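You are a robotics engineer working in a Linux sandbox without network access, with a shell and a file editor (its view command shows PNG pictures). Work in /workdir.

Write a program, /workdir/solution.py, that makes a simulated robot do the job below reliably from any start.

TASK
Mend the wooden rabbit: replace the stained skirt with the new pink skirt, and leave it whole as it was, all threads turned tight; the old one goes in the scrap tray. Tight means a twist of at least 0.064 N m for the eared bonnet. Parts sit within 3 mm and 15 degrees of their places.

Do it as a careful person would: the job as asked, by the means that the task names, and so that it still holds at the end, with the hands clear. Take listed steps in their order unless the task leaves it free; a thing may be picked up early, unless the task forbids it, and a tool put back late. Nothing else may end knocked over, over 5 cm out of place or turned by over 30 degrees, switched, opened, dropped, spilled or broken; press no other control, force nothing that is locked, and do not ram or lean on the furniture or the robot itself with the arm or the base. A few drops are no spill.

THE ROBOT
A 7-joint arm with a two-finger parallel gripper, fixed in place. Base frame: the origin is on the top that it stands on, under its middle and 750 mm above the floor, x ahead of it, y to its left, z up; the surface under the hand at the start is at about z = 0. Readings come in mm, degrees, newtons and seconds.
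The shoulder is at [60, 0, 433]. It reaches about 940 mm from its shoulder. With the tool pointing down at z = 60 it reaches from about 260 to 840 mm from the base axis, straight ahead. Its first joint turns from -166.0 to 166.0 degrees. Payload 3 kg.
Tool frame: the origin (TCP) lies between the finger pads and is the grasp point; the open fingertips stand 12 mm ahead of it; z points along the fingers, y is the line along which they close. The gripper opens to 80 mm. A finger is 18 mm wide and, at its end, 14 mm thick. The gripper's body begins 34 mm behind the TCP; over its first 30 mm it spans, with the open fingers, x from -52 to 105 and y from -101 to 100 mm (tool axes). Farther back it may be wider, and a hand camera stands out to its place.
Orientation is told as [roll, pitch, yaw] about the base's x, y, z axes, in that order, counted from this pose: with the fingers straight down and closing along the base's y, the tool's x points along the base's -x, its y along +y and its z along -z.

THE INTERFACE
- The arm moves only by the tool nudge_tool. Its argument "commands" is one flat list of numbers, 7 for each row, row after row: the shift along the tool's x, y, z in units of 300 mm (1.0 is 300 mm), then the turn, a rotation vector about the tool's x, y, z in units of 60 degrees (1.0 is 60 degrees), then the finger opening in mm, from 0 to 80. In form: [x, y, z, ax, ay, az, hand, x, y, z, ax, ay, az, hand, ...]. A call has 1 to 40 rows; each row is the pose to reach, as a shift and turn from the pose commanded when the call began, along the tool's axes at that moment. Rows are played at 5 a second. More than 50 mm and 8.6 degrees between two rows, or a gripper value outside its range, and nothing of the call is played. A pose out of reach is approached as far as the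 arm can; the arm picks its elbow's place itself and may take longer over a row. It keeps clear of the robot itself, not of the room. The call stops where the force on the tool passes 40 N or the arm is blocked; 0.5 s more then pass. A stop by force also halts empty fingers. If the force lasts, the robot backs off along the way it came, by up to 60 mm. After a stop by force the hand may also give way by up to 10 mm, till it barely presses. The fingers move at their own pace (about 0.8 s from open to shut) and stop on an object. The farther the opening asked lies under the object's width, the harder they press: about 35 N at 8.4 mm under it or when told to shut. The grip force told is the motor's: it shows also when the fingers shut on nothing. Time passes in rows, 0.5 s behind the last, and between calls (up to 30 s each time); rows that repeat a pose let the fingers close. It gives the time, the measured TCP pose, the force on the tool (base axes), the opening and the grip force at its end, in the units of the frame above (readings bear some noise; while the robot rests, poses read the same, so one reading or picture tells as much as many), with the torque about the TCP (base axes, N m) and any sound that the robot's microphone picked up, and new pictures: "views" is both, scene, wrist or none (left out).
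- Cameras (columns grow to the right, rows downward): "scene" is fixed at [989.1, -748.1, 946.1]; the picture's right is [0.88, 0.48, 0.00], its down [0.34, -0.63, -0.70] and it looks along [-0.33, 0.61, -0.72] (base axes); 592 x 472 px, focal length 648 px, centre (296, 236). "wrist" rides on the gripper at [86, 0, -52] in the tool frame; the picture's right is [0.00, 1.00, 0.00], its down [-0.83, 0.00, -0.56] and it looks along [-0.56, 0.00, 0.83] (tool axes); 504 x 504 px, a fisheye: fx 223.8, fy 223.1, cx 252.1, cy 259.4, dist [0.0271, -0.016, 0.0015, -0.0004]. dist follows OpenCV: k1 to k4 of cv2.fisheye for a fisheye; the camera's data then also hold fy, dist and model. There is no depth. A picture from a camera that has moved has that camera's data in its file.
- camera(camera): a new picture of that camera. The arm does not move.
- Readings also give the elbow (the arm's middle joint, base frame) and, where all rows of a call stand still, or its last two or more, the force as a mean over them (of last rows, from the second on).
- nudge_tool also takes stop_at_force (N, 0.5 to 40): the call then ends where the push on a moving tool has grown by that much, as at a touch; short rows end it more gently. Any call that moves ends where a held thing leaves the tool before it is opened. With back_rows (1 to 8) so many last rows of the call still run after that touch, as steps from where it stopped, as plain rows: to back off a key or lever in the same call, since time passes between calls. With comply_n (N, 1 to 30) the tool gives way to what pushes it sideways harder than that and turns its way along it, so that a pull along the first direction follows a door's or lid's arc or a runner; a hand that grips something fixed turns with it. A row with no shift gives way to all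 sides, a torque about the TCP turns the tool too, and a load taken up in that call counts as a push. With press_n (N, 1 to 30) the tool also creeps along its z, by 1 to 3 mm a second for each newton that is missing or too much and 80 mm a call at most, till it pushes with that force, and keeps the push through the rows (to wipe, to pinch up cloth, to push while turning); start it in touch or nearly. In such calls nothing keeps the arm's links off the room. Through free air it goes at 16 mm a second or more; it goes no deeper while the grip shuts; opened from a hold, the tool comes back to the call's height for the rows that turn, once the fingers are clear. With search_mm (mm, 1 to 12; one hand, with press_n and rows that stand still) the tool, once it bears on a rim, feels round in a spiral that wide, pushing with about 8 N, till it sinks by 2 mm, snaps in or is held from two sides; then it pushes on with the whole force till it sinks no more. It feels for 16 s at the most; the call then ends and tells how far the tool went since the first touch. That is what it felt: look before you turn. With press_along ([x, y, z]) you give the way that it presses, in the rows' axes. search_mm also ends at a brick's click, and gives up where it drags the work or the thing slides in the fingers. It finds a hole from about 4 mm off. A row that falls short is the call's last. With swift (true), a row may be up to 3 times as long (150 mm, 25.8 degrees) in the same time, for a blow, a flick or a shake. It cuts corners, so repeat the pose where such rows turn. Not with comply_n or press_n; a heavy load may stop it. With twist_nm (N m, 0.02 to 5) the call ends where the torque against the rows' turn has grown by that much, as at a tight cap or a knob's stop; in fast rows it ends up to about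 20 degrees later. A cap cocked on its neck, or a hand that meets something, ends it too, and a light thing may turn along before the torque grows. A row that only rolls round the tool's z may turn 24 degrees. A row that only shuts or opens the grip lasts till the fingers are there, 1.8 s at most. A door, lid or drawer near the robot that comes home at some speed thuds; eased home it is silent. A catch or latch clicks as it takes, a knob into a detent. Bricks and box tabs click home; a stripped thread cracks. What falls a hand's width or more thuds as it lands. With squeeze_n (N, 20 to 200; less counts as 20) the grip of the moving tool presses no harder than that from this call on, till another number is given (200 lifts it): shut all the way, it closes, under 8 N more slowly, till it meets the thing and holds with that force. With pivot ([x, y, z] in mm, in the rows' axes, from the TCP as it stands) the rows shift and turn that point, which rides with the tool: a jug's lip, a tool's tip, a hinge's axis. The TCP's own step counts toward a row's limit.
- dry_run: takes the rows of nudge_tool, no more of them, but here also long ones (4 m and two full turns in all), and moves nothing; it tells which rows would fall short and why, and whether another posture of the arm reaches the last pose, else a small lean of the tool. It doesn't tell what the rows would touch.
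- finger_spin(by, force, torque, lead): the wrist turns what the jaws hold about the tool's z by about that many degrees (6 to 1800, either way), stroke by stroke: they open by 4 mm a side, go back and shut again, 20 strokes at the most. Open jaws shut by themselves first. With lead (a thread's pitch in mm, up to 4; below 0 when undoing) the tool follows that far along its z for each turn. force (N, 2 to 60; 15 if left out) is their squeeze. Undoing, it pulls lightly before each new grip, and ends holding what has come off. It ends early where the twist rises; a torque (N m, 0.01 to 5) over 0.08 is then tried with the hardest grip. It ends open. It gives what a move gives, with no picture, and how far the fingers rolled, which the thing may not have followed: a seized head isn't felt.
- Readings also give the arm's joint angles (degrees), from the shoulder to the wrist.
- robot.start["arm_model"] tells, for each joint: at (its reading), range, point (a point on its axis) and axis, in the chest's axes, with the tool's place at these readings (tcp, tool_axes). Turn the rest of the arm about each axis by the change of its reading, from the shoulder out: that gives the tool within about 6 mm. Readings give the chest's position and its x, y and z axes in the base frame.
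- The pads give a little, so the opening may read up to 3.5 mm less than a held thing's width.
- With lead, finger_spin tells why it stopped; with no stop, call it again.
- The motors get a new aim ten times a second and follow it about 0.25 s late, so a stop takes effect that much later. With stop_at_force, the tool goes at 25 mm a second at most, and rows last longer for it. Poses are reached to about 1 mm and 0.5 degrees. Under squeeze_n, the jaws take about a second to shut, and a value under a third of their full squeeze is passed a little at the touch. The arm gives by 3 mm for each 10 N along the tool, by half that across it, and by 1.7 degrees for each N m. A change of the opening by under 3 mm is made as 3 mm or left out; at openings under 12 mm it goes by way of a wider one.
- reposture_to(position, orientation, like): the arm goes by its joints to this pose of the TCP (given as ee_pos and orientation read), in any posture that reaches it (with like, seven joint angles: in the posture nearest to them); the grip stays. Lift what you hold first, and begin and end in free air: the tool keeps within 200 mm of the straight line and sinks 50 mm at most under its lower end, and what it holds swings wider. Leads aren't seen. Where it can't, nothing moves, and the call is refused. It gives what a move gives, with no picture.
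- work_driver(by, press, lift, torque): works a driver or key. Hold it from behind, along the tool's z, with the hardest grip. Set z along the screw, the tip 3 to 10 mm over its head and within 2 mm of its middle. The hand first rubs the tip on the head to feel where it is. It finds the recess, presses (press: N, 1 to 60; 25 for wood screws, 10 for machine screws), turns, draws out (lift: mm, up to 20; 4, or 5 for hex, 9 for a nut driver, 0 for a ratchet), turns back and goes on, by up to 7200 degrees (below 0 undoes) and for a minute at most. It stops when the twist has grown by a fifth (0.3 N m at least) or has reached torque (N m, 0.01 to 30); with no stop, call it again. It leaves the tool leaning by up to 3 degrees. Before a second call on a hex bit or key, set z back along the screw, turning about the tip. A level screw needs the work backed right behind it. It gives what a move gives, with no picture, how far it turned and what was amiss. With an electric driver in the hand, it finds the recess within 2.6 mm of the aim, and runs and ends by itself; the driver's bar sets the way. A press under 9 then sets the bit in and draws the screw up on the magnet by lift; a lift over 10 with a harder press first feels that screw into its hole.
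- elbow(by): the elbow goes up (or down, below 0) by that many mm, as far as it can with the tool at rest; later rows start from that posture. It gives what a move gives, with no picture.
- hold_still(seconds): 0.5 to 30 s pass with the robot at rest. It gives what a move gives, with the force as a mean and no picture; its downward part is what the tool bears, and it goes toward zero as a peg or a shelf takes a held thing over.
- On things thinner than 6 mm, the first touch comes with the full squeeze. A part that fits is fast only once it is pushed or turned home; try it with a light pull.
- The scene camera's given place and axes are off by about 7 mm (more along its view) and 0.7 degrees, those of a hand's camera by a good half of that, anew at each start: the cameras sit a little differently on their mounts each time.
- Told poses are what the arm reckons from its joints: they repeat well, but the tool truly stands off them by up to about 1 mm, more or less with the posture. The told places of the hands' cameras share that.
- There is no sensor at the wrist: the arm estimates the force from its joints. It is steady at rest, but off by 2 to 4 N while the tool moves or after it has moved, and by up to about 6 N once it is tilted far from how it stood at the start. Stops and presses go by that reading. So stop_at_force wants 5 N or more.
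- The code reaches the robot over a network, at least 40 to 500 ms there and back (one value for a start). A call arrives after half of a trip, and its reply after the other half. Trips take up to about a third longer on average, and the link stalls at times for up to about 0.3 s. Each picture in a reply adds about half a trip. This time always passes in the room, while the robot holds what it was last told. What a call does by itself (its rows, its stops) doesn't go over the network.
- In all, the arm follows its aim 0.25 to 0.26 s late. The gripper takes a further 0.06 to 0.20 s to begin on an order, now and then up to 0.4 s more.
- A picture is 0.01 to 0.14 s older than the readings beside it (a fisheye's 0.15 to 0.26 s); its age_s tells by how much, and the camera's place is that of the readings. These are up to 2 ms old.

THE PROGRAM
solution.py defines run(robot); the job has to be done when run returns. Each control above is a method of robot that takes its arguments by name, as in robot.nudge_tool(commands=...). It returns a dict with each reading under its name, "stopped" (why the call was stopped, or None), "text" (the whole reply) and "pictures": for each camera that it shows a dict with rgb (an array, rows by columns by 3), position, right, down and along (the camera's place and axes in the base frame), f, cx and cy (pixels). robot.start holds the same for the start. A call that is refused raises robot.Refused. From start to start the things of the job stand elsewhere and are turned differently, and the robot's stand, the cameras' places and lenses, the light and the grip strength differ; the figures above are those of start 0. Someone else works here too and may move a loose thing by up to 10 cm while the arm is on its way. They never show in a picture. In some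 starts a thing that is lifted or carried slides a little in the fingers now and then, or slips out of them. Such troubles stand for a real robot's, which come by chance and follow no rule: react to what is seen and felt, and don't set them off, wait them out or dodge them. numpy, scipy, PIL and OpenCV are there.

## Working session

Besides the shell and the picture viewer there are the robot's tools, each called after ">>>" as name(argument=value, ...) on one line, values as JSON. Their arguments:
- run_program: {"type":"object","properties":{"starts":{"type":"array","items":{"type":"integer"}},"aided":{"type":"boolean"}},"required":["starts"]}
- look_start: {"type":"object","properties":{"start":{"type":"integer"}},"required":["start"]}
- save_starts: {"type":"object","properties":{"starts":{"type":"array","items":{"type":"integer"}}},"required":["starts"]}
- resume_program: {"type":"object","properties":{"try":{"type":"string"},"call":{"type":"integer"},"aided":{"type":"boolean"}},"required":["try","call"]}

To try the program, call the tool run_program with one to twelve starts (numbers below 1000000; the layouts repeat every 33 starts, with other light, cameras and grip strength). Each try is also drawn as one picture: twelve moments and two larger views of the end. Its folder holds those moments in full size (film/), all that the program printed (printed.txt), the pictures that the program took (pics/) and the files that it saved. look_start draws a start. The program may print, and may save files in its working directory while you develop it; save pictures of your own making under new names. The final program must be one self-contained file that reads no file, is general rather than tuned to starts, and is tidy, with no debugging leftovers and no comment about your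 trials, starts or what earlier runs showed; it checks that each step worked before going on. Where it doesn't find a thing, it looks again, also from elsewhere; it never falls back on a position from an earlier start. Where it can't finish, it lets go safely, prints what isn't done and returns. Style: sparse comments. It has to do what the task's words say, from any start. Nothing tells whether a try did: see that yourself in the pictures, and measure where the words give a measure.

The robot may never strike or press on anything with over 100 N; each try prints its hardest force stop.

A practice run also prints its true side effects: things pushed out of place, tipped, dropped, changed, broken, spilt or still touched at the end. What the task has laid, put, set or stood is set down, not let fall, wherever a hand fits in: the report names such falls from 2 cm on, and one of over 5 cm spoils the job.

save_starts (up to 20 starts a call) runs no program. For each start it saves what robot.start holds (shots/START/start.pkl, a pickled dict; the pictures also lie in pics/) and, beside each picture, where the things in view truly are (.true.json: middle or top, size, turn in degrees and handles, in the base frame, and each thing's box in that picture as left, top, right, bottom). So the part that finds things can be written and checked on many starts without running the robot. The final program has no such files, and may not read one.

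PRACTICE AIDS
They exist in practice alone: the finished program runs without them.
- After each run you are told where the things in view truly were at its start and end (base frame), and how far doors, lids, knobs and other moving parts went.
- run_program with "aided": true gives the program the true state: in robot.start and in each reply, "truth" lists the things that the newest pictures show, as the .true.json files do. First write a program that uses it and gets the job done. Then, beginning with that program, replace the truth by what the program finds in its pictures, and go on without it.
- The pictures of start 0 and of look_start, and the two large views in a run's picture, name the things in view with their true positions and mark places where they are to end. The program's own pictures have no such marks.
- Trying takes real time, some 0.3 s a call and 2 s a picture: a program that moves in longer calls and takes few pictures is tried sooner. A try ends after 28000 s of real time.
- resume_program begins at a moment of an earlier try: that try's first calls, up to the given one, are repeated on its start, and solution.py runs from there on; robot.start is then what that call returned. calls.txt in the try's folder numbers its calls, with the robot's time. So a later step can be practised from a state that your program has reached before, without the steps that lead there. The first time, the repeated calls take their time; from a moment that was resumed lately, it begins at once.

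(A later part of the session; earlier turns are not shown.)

```bash
cd /workdir; cat src/15_view.py src/17_fit.py src/30_room.py
```

```text
# ---------------------------------------------------------------- pictures

def colour_cast(picture):
    """The tint of the bright, nearly grey pixels."""
    pixels = cv2.resize(picture["rgb"], None, fx=0.25, fy=0.25, interpolation=cv2.INTER_AREA).reshape(-1, 3)
    pixels = pixels[(pixels.max(1) < 245) & (pixels.min(1) > 20)].astype(float)
    tints, tint = np.log(pixels / pixels[:, 1:2]), np.zeros(3)
    for width in (0.2, 0.15, 0.1, 0.07, 0.05):
        weights = np.exp(-((tints - tint) ** 2).sum(1) / width ** 2 / 2) * pixels[:, 1] ** 3
        tint = weights @ tints / weights.sum()
    return np.exp(tint)


class View:
    """A picture with its camera. A mount corrects the camera's place and turn, in its own axes."""

    def __init__(self, picture, cast, mount=np.zeros(6), opening=80):
        self.picture, self.opening, self.dist = picture, opening, picture.get("dist")
        self.centre = np.array([picture["cx"], picture["cy"]])
        self.focal = np.array([picture["f"], picture.get("fy", picture["f"])])
        self.rgb = (picture["rgb"] / cast).astype(np.float32)
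        red, green, blue = np.moveaxis(cv2.GaussianBlur(self.rgb, (0, 0), 0.7) + 8, -1, 0)
        self.tone = np.log(np.dstack([red / green, blue / green, (red + green + blue) / 3]))
        wood = np.linalg.norm(self.tone[..., :2] - TONES[TABLE][:2], axis=-1) < 0.08
        light = np.median(self.tone[wood, 2]) if wood.sum() > 2000 else np.log(115)
        self.tone[..., 2] -= light
        self.contrast = self.rgb @ np.float32([[0.8, 0.5, 0.25], [-0.8, 0.5, 0.25], [0, -1, 0.25]]) * float(115 / np.exp(light))
        self.likenesses = {}
        self.remount(mount)

    def remount(self, mount):
        axes = Rotation.from_matrix([self.picture[key] for key in ("right", "down", "along")]).as_matrix()
        self.origin, self.axes = self.picture["position"] + mount[:3] @ axes, turn(mount[3:]) @ axes
        self.open = np.ones(self.rgb.shape[:2], np.float32)
        if self.dist is not None:
            pixels = np.dstack(np.indices(self.open.shape)[::-1])
            x, y, z = np.moveaxis(self.rays(pixels) @ axes.T @ CAMERA_AXES, -1, 0)
            lens = CAMERA + mount[:3] @ CAMERA_AXES
            depth = (8 - lens[0]) / np.minimum(x, -1e-3)
            ahead, aside = lens[2] + z * depth, np.abs(lens[1] + y * depth) - self.opening / 2
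            finger = (ahead < 16) & (aside > -7) & (aside < 20 - np.minimum(ahead, 0))
            self.open *= ~finger & (ahead > -27) & (np.linalg.norm(pixels - self.centre, axis=-1) < 243)

    def stretch(self, angle):
        return np.polyval([*self.dist[::-1], 1], angle ** 2)

    def project(self, points, mount=None):
        d = (points - self.origin) @ self.axes.T
        if mount is not None:
            d = (d - mount[:3]) @ turn(mount[3:]).T
        if self.dist is None:
            return d[..., :2] / np.maximum(d[..., 2:], 1e-3) * self.focal + self.centre
        side = np.hypot(d[..., :1], d[..., 1:2]) + 1e-9
        angle = np.minimum(np.arctan2(side, d[..., 2:]), 1.5)
        return d[..., :2] * (angle * self.stretch(angle) / side) * self.focal + self.centre

    def rays(self, pixels):
        xy = (pixels - self.centre) / self.focal
        if self.dist is None:
            return unit(np.concatenate([xy, np.ones_like(xy[..., :1])], -1)) @ self.axes
        bent = angle = np.linalg.norm(xy, axis=-1, keepdims=True)
        for _ in range(3):
            angle = bent / self.stretch(angle)
        return np.concatenate([unit(xy) * np.sin(angle), np.cos(angle)], -1) @ self.axes

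    def likeness(self, colour):
        if colour not in self.likenesses:
            spread = 0.045 + 0.13 * np.abs(TONES[colour][:2]), 0.8 if colour in (TABLE, SLATE) else 0.35
            off = (self.tone - np.float32(TONES[colour])) / np.hstack(spread).astype(np.float32)
            self.likenesses[colour] = np.exp(-(off ** 2).sum(-1) / 2)
        return self.likenesses[colour]

    def sample(self, image, points):
        """The image's values at the points, and whether the points are in sight."""
        pixels = self.project(points)
        seen = lookup(self.open, pixels)
        return lookup(image, pixels), seen > 0.99


def lookup(image, pixels, method=cv2.INTER_LINEAR):
    return cv2.remap(image, pixels.astype(np.float32), None, method)


# ---------------------------------------------------------------- matching shapes to pictures

MOUNT_PLAY = np.array([4, 4, 4, 0.5, 0.5, 0.5])


def hit(solid, origin, rays):
    """How far each ray goes to a solid x² + y² <= a + bz + cz², low <= z <= high."""
    _, centre, axes, (a, b, c), (low, high) = solid
    inverse = np.linalg.inv(axes)
    (ox, oy, oz), (dx, dy, dz) = inverse @ (origin - centre), inverse @ rays.T
    A, B = dx * dx + dy * dy - c * dz * dz, ox * dx + oy * dy - (c * oz + b / 2) * dz
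    C = ox * ox + oy * oy - a - b * oz - c * oz * oz
    with np.errstate(invalid="ignore", divide="ignore"):
        side, cap = (-B - np.sqrt(B * B - A * C)) / A, (np.where(dz < 0, high, low) - oz) / dz
        z = oz + side * dz
        depth = np.where((A * cap + 2 * B) * cap + C <= 0, cap, np.where((z >= low) & (z <= high), side, np.inf))
    return np.where(depth > 0, depth, np.inf)


class Sketch:
    """How the things should look in a view; `others` only hide them."""

    def __init__(self, view, things, others=(), size=170):
        corners = view.project(np.vstack([thing.cage() for thing in things]))
        low, high = np.maximum(corners.min(0) - 5, 0), np.minimum(corners.max(0) + 5, view.rgb.shape[1::-1])
        high = np.maximum(high, low + 5)
        self.step = np.sqrt(np.prod(high - low)) / size
        self.pixels = np.stack(np.meshgrid(*(np.arange(a, b, self.step) for a, b in zip(low, high))), -1)
        self.view, self.rays, self.middle = view, view.rays(self.pixels), things[0].middle
        self.depth = np.full(self.rays.shape[:2], np.inf)
        self.colour, self.owner, self.solid = np.full((3, *self.depth.shape), -1)
        for i, thing in enumerate([*things, *others]):
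            sight = thing.middle - view.origin
            near = self.rays @ sight > np.sqrt(max(sight @ sight - thing.reach ** 2, 0))
            if near.any():
                origin, rays = (view.origin - thing.p) @ thing.R, self.rays[near] @ thing.R
                depths = np.array([hit(solid, origin, rays) for solid in thing.shape])
                front = depths.min(0) < self.depth[near]
                near[near] = front
                self.depth[near], self.owner[near] = depths.min(0)[front], i
                self.solid[near] = depths.argmin(0)[front]
                self.colour[near] = np.array([solid[0] for solid in thing.shape])[depths.argmin(0)[front]]
        self.open = lookup(view.open, self.pixels) > 0.99
        self.mine = (self.owner >= 0) & (self.owner < len(things))

    def patches(self):
        """Sample points for each colour of the things, and for the table round them."""
        reach = np.linalg.norm(self.middle - self.view.origin) / self.view.focal[0] * self.step
        rim = (self.owner < 0) & (ndimage.distance_transform_edt(~self.mine) * reach < 9)
        depth = np.where(rim, self.view.origin[2] / np.maximum(-self.rays[..., 2], 0.1), self.depth)
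        for colour in TONES:
            patch = rim if colour == TABLE else self.mine & (self.colour == colour)
            if patch.sum() > 4:
                points = self.view.origin + self.rays[patch] * depth[patch][:, None]
                yield colour, np.sqrt(len(points)), points[::len(points) // 70 + 1]

    def outline(self):
        """Points where a colour ends: their places, outward normals in the picture, and owners."""
        found, cross = [], cv2.getStructuringElement(cv2.MORPH_CROSS, (3, 3))
        for colour in np.unique(self.colour[self.mine]):
            patch = (self.colour == colour) & self.mine
            beside = cv2.erode(np.where(self.colour == colour, 1e6, np.minimum(self.depth, 1e5)), cross)
            edge = patch & (beside < 1e6) & (beside > self.depth - 1.5) & self.open
            slope = np.gradient(cv2.GaussianBlur(patch.astype(np.float32), (0, 0), 1.5))
            normal = -unit(np.stack(slope[::-1], -1)[edge])
            pixels = self.pixels[edge] + normal * np.abs(normal).max(1, keepdims=True) * self.step / 2
            places = self.view.origin + self.view.rays(pixels) * self.depth[edge][:, None]
            found.append((places, normal, self.owner[edge]))
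        return [np.concatenate(column) for column in zip(*found)] or [np.zeros((0, 3)), np.zeros((0, 2)), np.zeros(0, int)]


def nearest_edges(view, pixels, normals, window):
    """For each pixel, how far along its normal the picture has an edge, and how clear that is."""
    steps = np.arange(-window - 1, window + 1.01, 0.5)
    lines = pixels[:, None] + steps[:, None] * normals[:, None]
    profile = sum(lookup(view.contrast, lines + s * normals[:, None, ::-1] * (1, -1), cv2.INTER_CUBIC) for s in (-1, 0, 1)) / 3
    slope = np.linalg.norm(profile[:, 2:] - profile[:, :-2], axis=-1)
    before, middle, after = slope[:, :-2], slope[:, 1:-1], slope[:, 2:]
    peaks = middle * (middle >= before) * (middle > after)
    best = np.arange(len(pixels)), (peaks * np.exp(-(steps[2:-2] / window) ** 2)).argmax(1)
    fine = (after[best] - before[best]) / np.maximum(4 * (2 * middle[best] - before[best] - after[best]), 1e-6)
    return steps[2:-2][best[1]] + np.clip(fine, -0.25, 0.25), np.clip(peaks[best] / 12 - 0.2, 0, 1)


def fit(views, groups, play, others=(), mount=None, windows=(5, 3, 2), frame=np.eye(3)):
    """Moves each group of things, as one body, until its outline lies on the edges in the views.

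    `play` is how freely a group may shift and turn along the frame's axes. A given camera mount is corrected too.
    Tells for each group which share of its outline was found."""
    things = [thing for group in groups for thing in group]
    member = np.repeat(np.arange(len(groups)), [len(group) for group in groups])
    spread = np.r_[np.tile(play, len(groups)), MOUNT_PLAY * (mount is not None)].reshape(-1, 6)
    free, total = spread > 0, np.zeros_like(spread)
    for window in windows:
        pivots = np.array([group[0].middle for group in groups])
        marks = []
        for view in views:
            for i, group in enumerate(groups):
                places, normals, _ = Sketch(view, group, [*others, *(t for t, k in zip(things, member) if k != i)]).outline()
                if len(places):
                    pixels = view.project(places)
                    offsets, weights = nearest_edges(view, pixels, normals, window)
                    marks.append((view, i, places - pivots[i], normals, (pixels * normals).sum(1) + offsets, weights))
        if not marks:
            return np.zeros(len(groups))

        def misses(x):
            change = np.zeros_like(spread)
            change[free] = x * spread[free]
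            change[:-1] = (change[:-1].reshape(-1, 3) @ frame.T).reshape(-1, 6)
            return change, [
                (view.project(arms @ turn(change[i, 3:]).T + pivots[i] + change[i, :3], change[-1]) * normals).sum(1) - goal
                for view, i, arms, normals, goal, _ in marks]

        weights = np.concatenate([mark[-1] for mark in marks])
        x = np.zeros(free.sum())
        errors = np.concatenate(misses(x)[1])
        J = np.stack([np.concatenate(misses(0.01 * e)[1]) - errors for e in np.eye(len(x))], 1) / 0.01
        for scale in np.array([1, 0.5, 0.25, 0.2, 0.2]) * window:
            Jw = J.T * weights / (1 + ((errors + J @ x) / scale) ** 2) ** 2 / 4
            x = -np.linalg.solve(Jw @ J + np.eye(len(x)), Jw @ errors + total[free])
        total[free] += x
        change, errors = misses(x)
        for thing, i in zip(things, member):
            thing.shift(change[i, :3], turn(change[i, 3:]), pivots[i])
        if mount is not None:
            mount += change[-1]
            for view in views:
                view.remount(mount)
    hits = [[(np.abs(e) < 1) & (mark[-1] > 0.2) for e, mark in zip(errors, marks) if mark[1] == i] for i in range(len(groups))]
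    return np.array([np.concatenate(h).mean() if h else 0 for h in hits])


def resemblance(views, group, others=(), shifts=np.zeros((1, 3)), rim=True):
    """How well the colours in the views agree with the group, for each shift of it; 0 to 1."""
    score, seen, full = np.zeros(len(shifts)), np.zeros(len(shifts)), 1e-6
    for view in views:
        patches = [patch for patch in Sketch(view, group, others, size=55).patches() if rim or patch[0] != TABLE]
        for colour, weight, points in patches:
            values, visible = view.sample(view.likeness(colour), points + shifts[:, None])
            weight = weight / sum(patch[1] for patch in patches)
            score += weight * (values * visible).mean(1)
            seen += weight * visible.mean(1)
            full += weight
    return score / np.maximum(seen, 0.5 * min(full, 1) + 1e-6)


def square(half, step):
    side = np.arange(-half, half + step / 2, step)
    return np.stack(np.meshgrid(side, side, [0.0], indexing="ij"), -1)[:, :, 0]


def sightings(views, thing, centre, reach, count):
    """The places where the table shows most of the thing's main colour."""
    grid = square(reach, 5) + at(centre, min(thing.height / 3, 15) if thing.name != "stand" else 5)
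    values, seen = np.moveaxis([view.sample(view.likeness(thing.colour), grid) for view in views], 1, 0)
    share = (values * seen).sum(0) / np.maximum(seen.sum(0), 0.6 * len(views))
    share = ndimage.gaussian_filter(share, thing.radius / 12) - 0.5 * ndimage.gaussian_filter(share, thing.radius / 4)
    peaks = (share == ndimage.maximum_filter(share, 9)) & (share > 0.02)
    return [at(p, thing.p[2]) for p in grid[peaks][np.argsort(-share[peaks])[:count]]]


def search(views, group, centre, reach, others=(), count=6):
    """Moves an upright group to where it is most like the views; tells how like."""
    lead = group[0]

    def trial(p, spin, half, step):
        moved = [thing.copy().shift(at(p - lead.p, 0), turn(spin * UP), lead.p) for thing in group]
        shifts = square(half, step).reshape(-1, 3)
        scores = resemblance(views, moved, others, shifts)
        return scores.max(), tuple(moved[0].p + shifts[scores.argmax()]), spin

    spins = range(0, 180, 15) if lead.name == "tray" else [0] if lead.name in ROUND else range(0, 360, 20)
    rough = range(0, 180, 45) if lead.name == "tray" else [0]
    trials = [trial(p, spin, 24, 4) for p in sightings(views, lead, centre, reach, count) for spin in rough]
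    if not trials:
        return 0
    score, p, spin = max(trial(np.array(max(trials)[1]), spin, 12, 2) for spin in spins)
    by, pivot = at(p - lead.p, 0), lead.p
    for thing in group:
        thing.shift(by, turn(spin * UP), pivot)
    return score


def attitudes(part, tilts, step):
    """Axes for a part that leans by one of the tilts, in every direction and with every side down."""
    for tilt in tilts:
        level = tilt in (0, 180)
        headings = [0] if level and part.name in ROUND else range(0, 360, step // (1 + level))
        rolls = [0] if level or part.name in ROUND else range(0, 360, step)
        for heading, roll in product(headings, rolls):
            yield Rotation.from_euler("ZYZ", (heading, tilt, roll), degrees=True).as_matrix()


def likest(views, part, places, axes, others, half, step):
    """The part resting near each of the places with each of the axes; the one most like the views first."""
    shifts, trials = square(half, step).reshape(-1, 3), []
    for place, R in product(places, axes):
        trial = part.resting(place, R)
        scores = resemblance(views, [trial], others, shifts)
        trials.append((scores.max(), trial.shift(shifts[scores.argmax()])))
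    return [trial for _, trial in sorted(trials, key=lambda pair: -pair[0])]


# ---------------------------------------------------------------- what stands about

CELL, CLUTTER = 5, 285
# The robot's own stand: a slab (middle, half sizes) on a round foot, and a mast (place, radius).
SLAB, FOOT, MAST = (np.array([-30, 45, 85]), np.array([171, 176, 16])), 125, (np.array([-170, 172]), 45)


def plain_ground(view):
    """Masks of the bare table, and of the table and the floor: large even areas, wooden or dark."""
    light = view.tone[..., 2]
    grain = cv2.GaussianBlur((light - cv2.GaussianBlur(light, (0, 0), 2)) ** 2, (0, 0), 1.2)
    wood = np.linalg.norm(cv2.blur(view.tone[..., :2], (3, 3)) - TONES[TABLE][:2], axis=-1) < 0.14
    masks = []
    for kind, least in ((wood, 300), (~wood & (light < -0.3), 4000)):
        areas, _ = ndimage.label(ndimage.binary_opening(kind & (grain < 0.03 ** 2) & (view.open > 0), iterations=2))
        large = (areas > 0) & (np.bincount(areas.ravel())[areas] > least)
        masks.append(ndimage.binary_dilation(large, iterations=2))
    return np.float32(masks[0]), np.float32(masks[0] | masks[1])


def stereo_heights(views, grid):
    """For each pixel of each view, the height at which the other views agree with it; huge if at none."""
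    size, window = (2 * len(grid),) * 2, (9, 9)
    pixels = np.dstack(np.indices(views[0].open.shape)[::-1])[1::3, 1::3]
    slopes = [rays[..., :2] / np.maximum(-rays[..., 2:], 0.05) for rays in (view.rays(pixels) for view in views)]
    levels, scores = np.arange(0, CLUTTER, 5), []
    for z in levels:
        maps = [cv2.resize(view.project(grid + z * UP), size) for view in views]
        seen = [cv2.blur(lookup(view.open, m), window) > 0.99 for view, m in zip(views, maps)]
        detail = [lookup(view.tone[..., 2], m) for view, m in zip(views, maps)]
        detail = [d - cv2.blur(d, window) for d in detail]
        detail = [d * s / np.sqrt(cv2.blur(d * d, window) + 0.02 ** 2) for d, s in zip(detail, seen)]
        scores.append([])
        for view, mine, slope in zip(views, detail, slopes):
            agree = np.sort([cv2.blur(mine * other, window) for other in detail if other is not mine], 0)[-2:].mean(0)
            places = view.origin[:2] + slope * (view.origin[2] - z) - grid[0, 0, :2]
            scores[-1].append(lookup(agree, places[..., ::-1] * 2 / CELL + 0.5))
    scores = ndimage.uniform_filter(np.array(scores), (1, 1, 3, 3))
    heights = np.where(scores.max(0) > 0.5, levels[scores.argmax(0)], 1000).astype(np.float32)
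    heights = ndimage.grey_opening(ndimage.median_filter(heights, (1, 3, 3)), (1, 5, 5))
    return [cv2.resize(h, views[0].open.shape, interpolation=cv2.INTER_NEAREST) for h in heights]


class Room:
    """A height map round the rabbit. What has not been seen counts as tall clutter."""

    def __init__(self, centre, lens):
        self.grid, self.lens = square(500, CELL) + at(centre, 0), lens
        self.set(np.full(self.grid.shape[:2], CLUTTER), np.zeros(self.grid.shape[:2], bool))

    def chart(self, views, things):
        """Lowers the map wherever the views see through to something farther; the things are left out."""
        levels = np.arange(10, CLUTTER, 10)
        under = np.min([thing.footprint(self.grid) for thing in things], 0) < 14
        slab = (np.abs(self.grid - SLAB[0]) < SLAB[1] + 15)[..., :2].all(-1)
        votes, sights = np.zeros((2, len(levels), *under.shape))
        wood = under.copy()
        for view, surface in zip(views, stereo_heights(views, self.grid)):
            table, ground = plain_ground(view)
            wood |= view.sample(table, self.grid)[0] > 0.5
            for i, z in enumerate(levels):
                pixels = view.project(self.grid + z * UP)
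                seen = lookup(view.open, pixels) > 0.99
                sights[i] += seen
                votes[i] += seen * (2 * lookup(ground, pixels) + (lookup(surface, pixels, cv2.INTER_NEAREST) < z))
        heights, standing = np.zeros(under.shape), np.ones_like(under)
        for z, solid, sure in zip(levels, (votes < 1.9) & ~under & ~slab, sights >= 3):
            standing = ndimage.binary_opening(solid & ndimage.binary_dilation(standing), np.ones((2, 2)))
            standing = ndimage.binary_dilation(standing, iterations=4, mask=solid & sure)
            heights[standing] = z + 5
        self.set(heights, wood & (heights == 0) & ~slab)

    def set(self, heights, bare):
        """`inland` tells how far a place lies inside the bare part of the table."""
        self.inland = (ndimage.distance_transform_edt(bare) - ndimage.distance_transform_edt(~bare)) * CELL
        heights[[0, -1]] = heights[:, [0, -1]] = CLUTTER
        self.heights, self.levels = heights, np.arange(15, CLUTTER + 1, 10)
        self.spaces = np.dstack([cv2.distanceTransform(np.uint8(heights <= level - 5), cv2.DIST_L2, 5) * CELL
                                 for level in self.levels])

    def cells(self, points):
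        index = np.rint((points[..., :2] - self.grid[0, 0, :2]) / CELL).astype(int)
        return tuple(np.moveaxis(np.clip(index, 0, len(self.grid) - 1), -1, 0))

    def gaps(self, centres, radii, things):
        """How far each sphere stays from everything but the table itself."""
        over = np.maximum(centres[..., 2:].astype(np.float32) - self.levels.astype(np.float32), 0)
        gaps = [np.sqrt((self.spaces[self.cells(centres)] ** 2 + over ** 2).min(-1)),
                np.linalg.norm(np.maximum(np.abs(centres - SLAB[0]) - SLAB[1], 0), axis=-1),
                np.hypot(np.linalg.norm(centres[..., :2], axis=-1) - FOOT, np.maximum(centres[..., 2] - SLAB[0][2], 0)),
                np.linalg.norm(centres[..., :2] - MAST[0], axis=-1) - MAST[1],
                np.linalg.norm(centres - self.lens, axis=-1) - 70]
        return np.min(gaps + [thing.distance(centres) for thing in things], 0) - radii
```

```bash
cd /workdir; cat src/40_plan.py src/10_kin.py; cat dev/ev.sh dev/lg.sh dev/around.sh dev/tr.py; ls runs | tail -20
```

```text
# ---------------------------------------------------------------- choosing postures

@dataclass
class Way:
    """Poses for the hand to follow from free air, with the arm's postures along them."""
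    choice: object
    cost: float
    p: np.ndarray
    R: np.ndarray
    q: np.ndarray = None


def tightness(gap):
    return 8 * np.exp(-np.maximum(gap, 0) / 10)


def between(values, count=3):
    """The values along axis 1 with further ones in between."""
    steps = np.arange((values.shape[1] - 1) * count + 1) / count
    return np.einsum("ij,nj...->ni...", np.maximum(1 - np.abs(steps[:, None] - np.arange(values.shape[1])), 0), values)


class Planner:
    def __init__(self, arm, room):
        self.arm, self.kin, self.room = arm, arm.kin, room

    def clearance(self, q, things, opening=80, handled=()):
        """How far the arm stays from the room, the things and itself. The hand may be near `handled` things."""
        centres, radii = self.kin.spheres(q, opening)
        links, hand = slice(4, len(LINK_SPHERES)), slice(len(LINK_SPHERES), None)
        arm = self.room.gaps(centres[:, links], radii[links], [*things, *handled])
        return np.min([np.minimum(arm, centres[:, links, 2] - radii[links]).min(1) - 5,
                       self.room.gaps(centres[:, hand], radii[hand], things).min(1),
                       self.kin.self_gap(centres, radii) - 8], 0)

    def rank(self, ways, things, opening=80, handled=(), load=0, limit=50):
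        """Gives the ways postures and sorts them by room and reach; drops those that can't be gone."""
        if not ways:
            return []
        costs, p, R = (np.array([getattr(way, key) for way in ways], float) for key in ("cost", "p", "R"))
        hand = np.vstack([hand_spheres(opening), (0, 0, 0, load)])
        wrists = np.linalg.norm(p - 215 * R[..., 2] - self.kin.shoulder, axis=-1)
        strain = np.exp((wrists.max(1) - 690) / 30) + np.exp((280 - wrists.min(1)) / 50)
        picks = np.argsort(costs + strain)[:25 * limit]
        gaps = self.room.gaps(between(p[picks, :, None] + hand[:, :3] @ R[picks].swapaxes(-1, -2)), hand[:, 3], things)
        gaps = gaps.min((1, 2))
        order = np.argsort((costs + strain)[picks] + tightness(gaps) + 1e6 * (gaps <= 2))[:min(limit, (gaps > 2).sum())]
        if not len(order):
            return []
        count, mid, picks = p.shape[1], p.shape[1] // 2, picks[order]
        seeds = np.concatenate([self.kin.seeds(p[picks, mid]), np.tile(self.arm.q, (len(picks), 1, 1))], 1)
        picks, gaps = np.repeat(picks, seeds.shape[1]), np.repeat(gaps[order], seeds.shape[1])
        q = np.zeros((len(picks), count, 7))
        q[:, mid], good = self.kin.inverse(p[picks, mid], R[picks, mid], seeds.reshape(-1, 7), settle=22)
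        for i in [*range(mid + 1, count), *range(mid - 1, -1, -1), None]:
            picks, gaps, q = picks[good], gaps[good], q[good]
            if not len(picks):
                return []
            if i is not None:
                q[:, i], good = self.kin.inverse(p[picks, i], R[picks, i], q[:, i - np.sign(i - mid)])
        gaps = np.minimum(gaps, self.clearance(q.reshape(-1, 7), things, opening, handled).reshape(-1, count).min(1))
        margins = self.kin.margin(q).min(1)
        costs = (costs[picks] + tightness(gaps) + 8 * np.exp(-margins / 7) + np.abs(q[:, 0] - self.arm.q)[:, :6].max(1) / 120
                 + np.abs(np.diff(q[..., :6], axis=1)).max(-1, initial=0).sum(1) / 150)
        return [replace(ways[picks[i]], cost=costs[i], p=p[picks[i]], R=R[picks[i]], q=q[i])
                for i in np.argsort(costs) if gaps[i] > 2 and margins[i] > 3]

    def sweep(self, way):
        """Spheres (x, y, z, radius) that the arm fills near the table on this way."""
        centres, radii = self.kin.spheres(between(way.q[None])[0], 76)
        spheres = np.dstack([centres, np.broadcast_to(radii, centres.shape[:2])]).reshape(-1, 4)
        return spheres[spheres[:, 2] - spheres[:, 3] < 110]

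    def route(self, goal, things, load=0, inland=False):
        """Postures that lead clear of everything to the goal, or None.

        A load reaches that far round the TCP; with `inland` it is kept over the bare table."""
        begin = self.arm.q

        def room_at(q):
            tcp = self.kin.forward(q)[0]
            gaps = [self.clearance(q, things), self.room.gaps(tcp, load, things), tcp[:, 2] - 70]
            return np.min(gaps + [self.room.inland[self.room.cells(tcp)] + 10] * inland, 0)

        def room_on(a, b):
            return room_at(np.linspace(a, b, 20, axis=-2)[..., 1:-1, :].reshape(-1, 7)).reshape(-1, 18).min(1)

        def length(a, b):
            return np.linalg.norm(a - b, axis=-1)

        wanted = min(20, room_at(np.array([begin, goal])).min() - 1)
        if room_on(begin, goal)[0] >= wanted:
            return [goal]
        spread = np.linspace(8, 45, 300)[:, None] * np.random.default_rng(0).normal(size=(3, 300, 7))
        vias = np.vstack([(begin + goal) / 2 + spread[0], begin + spread[1] / 2, goal + spread[2] / 2])
        vias = np.clip(vias, self.kin.limits[:, 0] + 8, self.kin.limits[:, 1] - 8)
        vias = vias[room_at(vias) > 35]
        vias = vias[np.argsort(length(begin, vias) + length(vias, goal))[:250]]
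        if not len(vias):
            return None
        outward, inward = room_on(begin, vias) >= wanted, room_on(vias, goal) >= wanted
        if (outward & inward).any():
            return [vias[outward & inward][0], goal]
        first, second = (vias[i] for i in np.nonzero(outward[:, None] & inward))
        picks = np.argsort(length(begin, first) + 2 * length(first, second) + length(second, goal))[:250]
        picks = picks[room_on(first[picks], second[picks]) >= wanted] if len(picks) else picks
        return [first[picks[0]], second[picks[0]], goal] if len(picks) else None


# ---------------------------------------------------------------- the arm's shape and reach

# Spheres (joints before it, x, y, z, radius) with the arm straight up, from the shoulder.
LINK_SPHERES = np.array([
    (0, -30, 0, -270, 95), (0, 0, 0, -170, 70), (1, 0, -30, -80, 65), (1, 0, -65, 0, 65),
    (2, 0, 65, 0, 65), (2, 0, 25, 90, 65), (2, 0, 0, 170, 62), (3, 20, 15, 240, 62),
    (3, 82, 55, 316, 58), (4, 82, -55, 316, 58), (4, 20, -15, 390, 60), (5, 0, 0, 470, 60),
    (5, 0, 40, 530, 50), (5, 0, 75, 590, 38), (5, 0, 80, 640, 42), (5, 0, 80, 700, 52),
    (6, 0, 0, 700, 54), (6, -45, 0, 700, 52), (6, -88, 0, 660, 50), (6, -88, 0, 715, 50),
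    (7, -88, 0, 775, 47)], float)
PALM_SPHERES = np.array(
    [(0, y, z, 24) for y in np.linspace(-82, 82, 7) for z in (-54, -82)]
    + [(-41, 0, -57, 17), (-41, 0, -76, 17), (93, 0, -63, 21), (60, 0, -82, 12),
       (-14, -66, -116, 24), (14, -66, -116, 24)], float)


def hand_spheres(opening):
    half = opening / 2
    fingers = [(0, s * (half + y), z, r) for s in (-1, 1) for y, z, r in ((7, 3, 11), (9, -11, 12), (15, -25, 13))]
    return np.vstack([PALM_SPHERES, fingers])


class Kinematics:
    """Works on many postures at once; angles in degrees."""

    def __init__(self, start):
        model = start["arm_model"]
        axes, origin = np.array(start["chest axes"]).T, np.array(start["chest position"])
        self.limits = np.array(model["range"])
        self.points = np.array(model["point"]) @ axes.T + origin
        self.axes = unit(np.array(model["axis"]) @ axes.T)
        self.tcp, self.tool = axes @ model["tcp"] + origin, axes @ np.array(model["tool_axes"]).T
        tcp, tool, points, axes = self.forward(-np.array([model["at"]]))
        self.tcp, self.tool, self.points, self.axes = tcp[0], tool[0], points[0], axes[0]
        self.shoulder = self.points[1]

    def frames(self, q):
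        R, t = [np.tile(np.eye(3), (len(q), 1, 1))], [np.zeros((len(q), 3))]
        for axis, point, angle in zip(self.axes, self.points, np.radians(q).T):
            K = np.cross(np.eye(3), axis)
            Q = np.eye(3) + np.sin(angle)[:, None, None] * K + (1 - np.cos(angle))[:, None, None] * (K @ K)
            R.append(R[-1] @ Q)
            t.append(t[-1] + (R[-2] - R[-1]) @ point)
        return np.stack(R, 1), np.stack(t, 1)

    def forward(self, q):
        R, t = self.frames(q)
        points = np.einsum("njab,jb->nja", R[:, :7], self.points) + t[:, :7]
        axes = np.einsum("njab,jb->nja", R[:, :7], self.axes)
        return R[:, 7] @ self.tcp + t[:, 7], R[:, 7] @ self.tool, points, axes

    def margin(self, q):
        return np.minimum(q - self.limits[:, 0], self.limits[:, 1] - q).min(-1)

    def inverse(self, p, R, q, steps=12, settle=0):
        """Postures near q that reach the poses; the first `settle` steps also seek the middle of the ranges."""
        q = np.array(q, float)
        low, high = self.limits.T
        for i in range(settle + steps + 1):
            tcp, tool, points, axes = self.forward(q)
            miss = np.hstack([(p - tcp) / 300, np.radians(rotvec(R @ tool.transpose(0, 2, 1)))])
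            if i == settle + steps:
                return q, np.linalg.norm(miss, axis=1) < 0.004
            J = np.concatenate([np.cross(axes, tcp[:, None] - points) / 300, axes], 2)
            Jt = J.transpose(0, 2, 1)
            away = 1.2 * (np.exp((low - q) / 4) - np.exp((q - high) / 4)) * (i < settle + steps - 3)
            if i < settle:
                away = 0.6 * (np.exp((low - q) / 18) - np.exp((q - high) / 18))
                away[:, 2] -= q[:, 2] / 900
            rest = miss[..., None] - Jt @ away[..., None]
            step = (J @ np.linalg.solve(Jt @ J + 5e-4 * np.eye(6), rest))[..., 0] + away
            step *= np.minimum(1, 0.4 / np.maximum(np.abs(step).max(1, keepdims=True), 1e-9))
            q += np.degrees(step)
            if i < settle / 2:
                q[:, 6] = wrap(q[:, 6] - self.limits[6].mean()) + self.limits[6].mean()
                q[:, :6] = np.clip(q[:, :6], low[:6], high[:6])
            else:
                q = np.clip(q, low, high)

    def seeds(self, p):
        """A few first guesses for each place: elbow above, swung to either side, and wrist flipped."""
        shapes = np.array([(0, 30, 0, 120, 0, 45, 0), (-25, 50, 15, 110, 90, 70, 25), (25, 50, -15, 110, -90, 70, -25),
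                           (-60, 50, 50, 150, 60, 100, -60), (60, 50, -50, 150, -60, 100, -30),
                           (-45, 15, 55, 150, 150, -20, -45), (45, 15, -55, 150, -150, -20, -45)], float)
        q = np.tile(shapes, (len(p), 1, 1))
        q[..., 0] += bearing((p - self.shoulder).T)[:, None]
        return np.clip(q, *self.limits.T)

    def spheres(self, q, opening):
        R, t = self.frames(q)
        link = LINK_SPHERES[:, 0].astype(int)
        hand = hand_spheres(opening)
        links = np.einsum("nsab,sb->nsa", R[:, link], LINK_SPHERES[:, 1:4] + self.shoulder) + t[:, link]
        hands = (hand[:, :3] @ self.tool.T + self.tcp) @ R[:, 7].transpose(0, 2, 1) + t[:, 7, None]
        return np.concatenate([links, hands], 1), np.r_[LINK_SPHERES[:, 4], hand[:, 3]]

    @staticmethod
    def self_gap(centres, radii):
        gaps = np.linalg.norm(centres[:, :7, None] - centres[:, None, 13:], axis=-1)
        return (gaps - radii[:7, None] - radii[13:]).min((1, 2))
#!/bin/bash
# ev.sh run...: the events of runs
for r in "$@"; do echo "== $r"; grep -v "^ *[0-9]* *#[0-9]* \(nudge\|repos\|picture\)" /workdir/runs/$r/log.txt | grep "TROUBLE\|REFUSED\|FIND\|GIVE\|END\|INSPECT\|DROP" | sed 's/  */ /g' | cut -c1-170; done
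#!/bin/bash
# lg.sh run t0 t1 [all]: the log between two times
awk -v a=$2 -v b=$3 '$1>=a && $1<=b' /workdir/runs/$1/log.txt | if [ -z "$4" ]; then grep -v "^ *[0-9]* *#[0-9]* \(nudge\|repos\|picture\)"; else cat; fi | sed 's/  */ /g; s/\[ /[/g; s/ \]/]/g' | cut -c1-170
#!/bin/bash
# around.sh run pattern before after [count]
grep -m${5:-1} -B${3:-10} -A${4:-10} "$2" /workdir/runs/$1/log.txt | sed 's/the force on the tool changed.*/FSTOP/; s/; the commanded.*//; s/{.stop_at_force.: \([0-9]*\)}/f\1/' | cut -c1-190
from dv import *
def shots(r): return pickle.load(open(f'/workdir/runs/{r}/shots.pkl','rb'))
if __name__=='__main__':
  for r in sys.argv[1:]:
    S=shots(r); last={}; print('==',r)
    for i,s in enumerate(S['shots']):
        for t in s['truth'] or []:
            if t['name'] in('rabbit stand','eared bonnet'):
                k=(round(t['yaw']-90),tuple(t['centre'][:2]),t['foot_top_z'][0])
                if last.get(t['name'])!=k: print(i,s['n'],t['name'][:8],k)
                last[t['name']]=k
018_start15
018_start25
018_start30
018_start8
019_start30
019_start8
020_start30
020_start8
021_start0
022_start1
022_start2
022_start3
022_start4
022_start5
022_start6
023_start4
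024_start0
024_start2
024_start3
024_start6
```

```bash
cd /workdir; dev/lg.sh 024_start0 30 175 all | cut -c1-150 | head -90; grep -n "def screw" -A28 src_v1/80_job.py; grep -n "def roll" -A10 src_v1/20_arm.py
```

```text
 31 #19 repos 0 [777.9, -106.0, 360.8] F [-0.4, -0.6, 1.0] Tz -0.06 w 79.9 [-36 42 40 76 -27 71 -145] 
 31 went way 483 of 1191 cost -3.1 heading -30 dip 90 dq [1 -1 -2 0 2 -1 -1]
 32 #21 picture 6
 35 #22 repos 0 [573.0, -153.1, 384.6] F [0.0, -1.5, 1.3] Tz -0.16 w 79.9 [-47 0 27 127 19 52 -92] 
 35 went way 344 of 1191 cost -2.7 heading -120 dip 105 dq [-1 0 1 0 0 0 0]
 36 #24 picture 7
 36 search 0.43 stand at [640 -32 0] err [-1. -1. 0.] f -51 df 11 tilt 0/0
 36 search 0.52 pink skirt at [700 -214 0] err [0. -1. 0.] f -77 df 77 tilt 0/0
 36 search 0.64 tray at [658.5 123.8 0.] f90
 36 TAKE_OFF bonnet cpu 20
 55 #25 repos 0 [661.0, 66.6, 234.7] F [-0.9, -1.8, 1.8] Tz 0.16 w 79.9 [-17 28 24 113 -8 45 -37] 
 56 #26 repos 0 [688.6, 6.3, 217.1] F [-0.8, -1.5, 1.6] Tz -0.03 w 79.9 [-15 31 17 110 -13 41 -29] 
 56 went way 0 of 17 cost 0.7 heading -142 dip 90 dq [0 0 0 0 1 0 0]
 57 #27 nudge 1 [688.5, 6.4, 217.0] F [-0.9, -1.6, 1.5] Tz -0.03 w 50.0 [-15 31 17 110 -13 41 -29] 
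 58 #29 picture 8
 58 match1 1.57 mv [0. 0.4 0.] stand at [642 -31 0] err [0.5 0.1 0.] f -51 df -0 tilt 0/0
 60 #30 nudge 1 [688.5, 6.3, 217.1] F [-0.8, -1.6, 1.5] Tz -0.05 w 50.0 [-15 31 17 110 -13 41 -29] 
 63 #31 nudge 12 f7 [641.4, -31.4, 216.9] F [0.0, -1.4, 1.2] Tz -0.02 w 50.0 [-20 25 17 120 -12 36 -34] 
 64 #33 picture 9
 64 match1 1.45 mv [0.1 0. 0.] stand at [642 -31 0] err [0.6 0.2 0.] f -51 df -1 tilt 0/0
 65 #34 nudge 1 [641.5, -31.2, 216.9] F [0.0, -1.3, 1.1] Tz -0.04 w 50.0 [-20 25 17 120 -12 36 -33] 
 67 #35 nudge 4 f7 [641.9, -30.7, 199.8] F [-0.2, -0.5, 1.5] Tz 0.03 w 50.0 [-19 27 16 120 -13 34 -33] 
 68 #36 nudge 1 [641.8, -30.9, 200.0] F [-0.2, -0.5, 1.4] Tz 0.03 w 50.0 [-19 27 16 120 -13 34 -33] 
 69 #37 nudge 1 [640.9, -31.0, 199.9] F [-1.6, 0.2, 1.1] Tz 0.01 w 5.8 [-19 27 16 120 -13 35 -33] 
 73 #38 nudge 14 [641.4, -31.0, 200.3] F [2.5, -0.5, 2.8] Tz 0.02 w 5.8 [-38 32 35 119 -30 38 -121] 
 74 #39 nudge 1 [641.7, -31.1, 199.0] F [-1.0, -0.7, 0.8] Tz -0.03 w 49.6 [-38 32 35 119 -30 38 -121] 
 77 #40 nudge 10 [641.3, -31.5, 199.2] F [-0.1, -1.2, 0.6] Tz 0.16 w 49.6 [-4 26 1 120 -1 34 40] 
 79 #41 nudge 1 [641.3, -30.6, 199.2] F [0.0, -0.3, 1.2] Tz 0.05 w 5.8 [-4 26 1 120 -1 34 40] 
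 84 #42 nudge 24 [641.5, -30.6, 199.5] F [-1.9, -1.5, 3.7] Tz 0.1 w 5.8 [-37 32 34 119 -29 38 -122] 
 85 #43 nudge 1 [641.4, -30.5, 198.8] F [-0.7, -0.9, 1.1] Tz 0.11 w 50.3 [-37 32 34 119 -29 38 -122] 
 88 #44 nudge 10 [641.0, -31.4, 198.1] F [-0.3, -1.1, 1.4] Tz 0.06 w 50.3 [-4 26 1 120 -2 34 40] 
 90 #45 nudge 1 [641.9, -30.9, 198.2] F [0.0, -1.5, 1.8] Tz 0.11 w 5.8 [-4 26 1 120 -2 34 40] 
 95 #46 nudge 24 [641.4, -30.6, 198.9] F [-2.6, 2.0, 4.6] Tz 0.14 w 5.8 [-38 32 35 119 -30 38 -122] 
 97 #47 nudge 1 [641.2, -30.6, 198.7] F [-0.1, -0.1, 1.0] Tz 0.16 w 49.6 [-38 32 35 119 -30 38 -122] 
 99 #48 nudge 10 [641.1, -31.0, 197.4] F [-0.6, -1.6, 0.0] Tz 0.19 w 49.6 [-3 26 0 120 -1 34 40] 
 101 #49 nudge 1 [641.6, -30.7, 197.7] F [0.4, -1.1, 0.8] Tz 0.15 w 5.8 [-4 26 0 120 -1 34 40] 
 106 #50 nudge 24 [641.4, -30.4, 198.1] F [-1.1, -0.4, 4.1] Tz 0.0 w 5.8 [-37 32 34 119 -29 37 -122] 
 108 #51 nudge 1 [641.2, -30.7, 196.3] F [-0.5, -1.0, 1.2] Tz 0.06 w 50.0 [-37 32 34 119 -29 37 -122] 
 110 #52 nudge 10 [641.4, -30.9, 196.8] F [0.6, -1.8, 1.2] Tz 0.08 w 50.0 [-4 26 1 120 -1 34 40] 
 112 #53 nudge 1 [641.6, -30.8, 196.9] F [0.6, -1.0, 1.9] Tz 0.12 w 5.8 [-4 26 1 120 -1 34 40] 
 117 #54 nudge 24 [641.3, -30.4, 197.4] F [-3.6, -0.7, 6.1] Tz 0.17 w 5.8 [-38 32 34 119 -30 38 -122] 
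 119 #55 nudge 1 [641.0, -30.4, 197.6] F [-1.0, -1.3, 0.1] Tz 0.15 w 50.3 [-38 32 34 119 -30 38 -122] 
 122 #56 nudge 10 [641.7, -30.6, 196.0] F [-0.9, -0.6, 0.7] Tz 0.04 w 50.3 [-3 26 0 120 0 33 39] 
 123 #57 nudge 1 [642.0, -31.2, 198.6] F [-0.4, -0.8, 6.6] Tz -0.14 w 5.8 [-3 26 0 120 0 33 39] 
 128 #58 nudge 24 [641.7, -30.4, 199.3] F [-5.3, 0.0, 11.7] Tz -0.02 w 5.8 [-37 32 34 119 -29 38 -122] 
 130 #59 nudge 1 [641.3, -30.2, 199.2] F [-0.2, -1.6, 0.9] Tz -0.06 w 50.0 [-37 32 34 119 -29 38 -122] 
 133 #60 nudge 10 [641.4, -31.2, 195.7] F [-0.8, -1.5, 0.5] Tz 0.23 w 50.0 [-3 26 0 120 0 33 39] 
 135 #61 nudge 1 [641.7, -31.1, 198.1] F [-1.0, -1.5, 5.3] Tz 0.16 w 5.8 [-3 26 0 120 0 34 39] 
 138 #62 nudge 16 [641.9, -30.8, 198.1] F [-2.1, 0.4, 9.1] Tz -0.1 w 5.8 [-11 27 8 120 -7 34 -2] 
 143 #63 nudge 20 [641.9, -30.1, 197.9] F [-1.0, -0.9, 7.7] Tz -0.04 w 5.8 [-22 28 19 120 -16 35 -50] 
 144 #64 nudge 1 [641.9, -30.1, 197.9] F [-1.0, -0.8, 7.9] Tz -0.06 w 5.8 [-22 28 19 120 -16 35 -50] 
 146 #65 nudge 7 f7 [641.0, -31.1, 198.2] F [-2.3, -2.6, 0.5] Tz 0.08 w 5.8 [-23 28 19 120 -16 35 -50] stopped in row 5: FSTOP
 147 #66 nudge 10 f5 [640.8, -31.2, 198.2] F [0.1, -2.6, 0.5] Tz 0.11 w 5.8 [-23 28 19 120 -16 35 -50] stopped in row 2: FSTOP
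 148 #68 picture 10
 149 #69 nudge 3 [641.6, -30.0, 199.9] F [0.3, -2.0, -8.3] Tz 0.1 w 5.8 [-23 28 20 120 -16 35 -50] 
 149 TROUBLE in take_off Trouble('the bonnet is still on its thread')
 149 RECOVER cpu 21
 153 #71 nudge 1 [641.1, -29.9, 200.5] F [-1.2, -1.4, 0.8] Tz 0.11 w 66.0 [-23 28 19 120 -16 35 -50] 
 154 #72 nudge 3 f9 [641.5, -30.3, 216.8] F [-1.3, -1.5, 0.8] Tz -0.08 w 66.0 [-23 26 20 120 -15 37 -51] 
 154 TAKE_OFF bonnet cpu 21
 156 #73 repos 0 [673.5, 21.1, 216.7] F [-0.9, -1.6, 1.7] Tz -0.04 w 66.0 [-21 31 24 113 -19 40 -44] 
 156 went way 10 of 23 cost 0.7 heading -122 dip 90 dq [1 0 -1 0 0 0 0]
 157 #74 nudge 1 [673.4, 20.9, 216.8] F [-0.9, -1.7, 1.8] Tz -0.04 w 50.0 [-21 31 24 113 -19 40 -44] 
 158 #76 picture 11
 158 match1 1.09 mv [-0.4 -0.8 0.] stand at [641 -32 0] err [0.1 -0.6 0.] f -52 df -1 tilt 0/0
 159 #77 nudge 1 [673.3, 18.7, 217.7] F [0.1, -0.9, 2.3] Tz -0.09 w 50.0 [-21 30 24 113 -19 40 -44] 
 162 #78 nudge 12 f7 [641.1, -32.2, 217.2] F [0.0, -1.3, 1.0] Tz 0.2 w 50.0 [-27 26 24 120 -17 37 -49] 
 163 #80 picture 12
 163 match1 1.13 mv [1.1 1.5 0.] stand at [642 -30 0] err [1.2 0.9 0.] f -52 df -2 tilt 0/0
 165 #81 nudge 1 [641.4, -30.8, 217.1] F [-1.0, -0.5, 0.7] Tz 0.21 w 50.0 [-26 26 23 120 -17 37 -47] 
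 166 #82 nudge 3 f7 [641.9, -30.9, 203.3] F [0.1, -0.9, 1.3] Tz 0.0 w 50.0 [-26 28 22 120 -18 36 -46] 
 167 #83 nudge 1 [642.4, -29.3, 203.3] F [0.3, -1.1, 1.1] Tz -0.03 w 50.0 [-26 28 22 120 -18 36 -46] 
 169 #84 nudge 1 [642.3, -29.4, 202.4] F [0.5, -1.2, 0.6] Tz 0.01 w 5.8 [-26 28 23 120 -18 36 -47] 
 173 #85 nudge 18 [642.3, -29.9, 203.0] F [-2.9, 0.5, -0.6] Tz -0.29 w 5.8 [-34 30 31 119 -25 38 -92] 
 174 #86 nudge 1 [642.0, -29.9, 203.0] F [-2.7, 0.3, -2.0] Tz -0.25 w 5.8 [-34 30 31 119 -25 37 -92] 
82:    def screw(self, angle, roll, window):
83-        """Turns the bonnet in strokes; the hand's roll, which is told back, stays within a quarter turn of `window`."""
84-        arm, sense = self.arm, np.sign(angle)
85-        pull = PULL * (angle > 0)
86-        while True:
87-            stroke = sense * min(abs(angle), 90 + sense * (window - roll))
88-            arm.roll(stroke, PITCH * stroke / 360 + pull)
89-            angle, roll = angle - stroke, roll + stroke
90-            if not angle:
91-                return roll
92-            arm.fingers(OPENINGS["bonnet"])
93-            arm.roll(-180 * sense, -pull, rate=20)
94-            roll -= 180 * sense
95-            self.pinch("bonnet")
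96-
97-    def take_off(self, part):
98-        arm = self.arm
99-        grip, _, window = self.go(self.rod_ways(part)).choice
100-        arm.fingers(OPENINGS[part.name])
101-        self.locate(self.stack)
102-        way = rod_way(part.name, grip, self.stand, part.facing)
103-        arm.move(way.p[0], way.R[0])
104-        arm.reach(way.p[1])
105-        if part.name == "bonnet":
106-            arm.reach(way.p[2])
107-            arm.settle()
108-            self.pinch(part.name)
109-            self.screw(THREAD + 20, 0, window)
110-            part.shift(arm.tcp - way.p[2], arm.tool @ way.R[2].T, part.p)
91:    def roll(self, angle, rise=0, rate=8):
92-        count = int(np.ceil(abs(angle) / rate))
93-        self.follow([(self.p + rise * i / count * UP, turn(angle * i / count * UP) @ self.R) for i in range(1, count + 1)])
94-
95-    def fingers(self, opening, squeeze=200):
96-        self.opening = opening
97-        self.follow([(self.p, self.R)], squeeze_n=squeeze)
98-
99-    def reposture(self, q):
100-        p, R = (value[0] for value in self.kin.forward(q[None])[:2])
101-        orientation = Rotation.from_matrix(R @ DOWN).as_euler("xyz", degrees=True)
```

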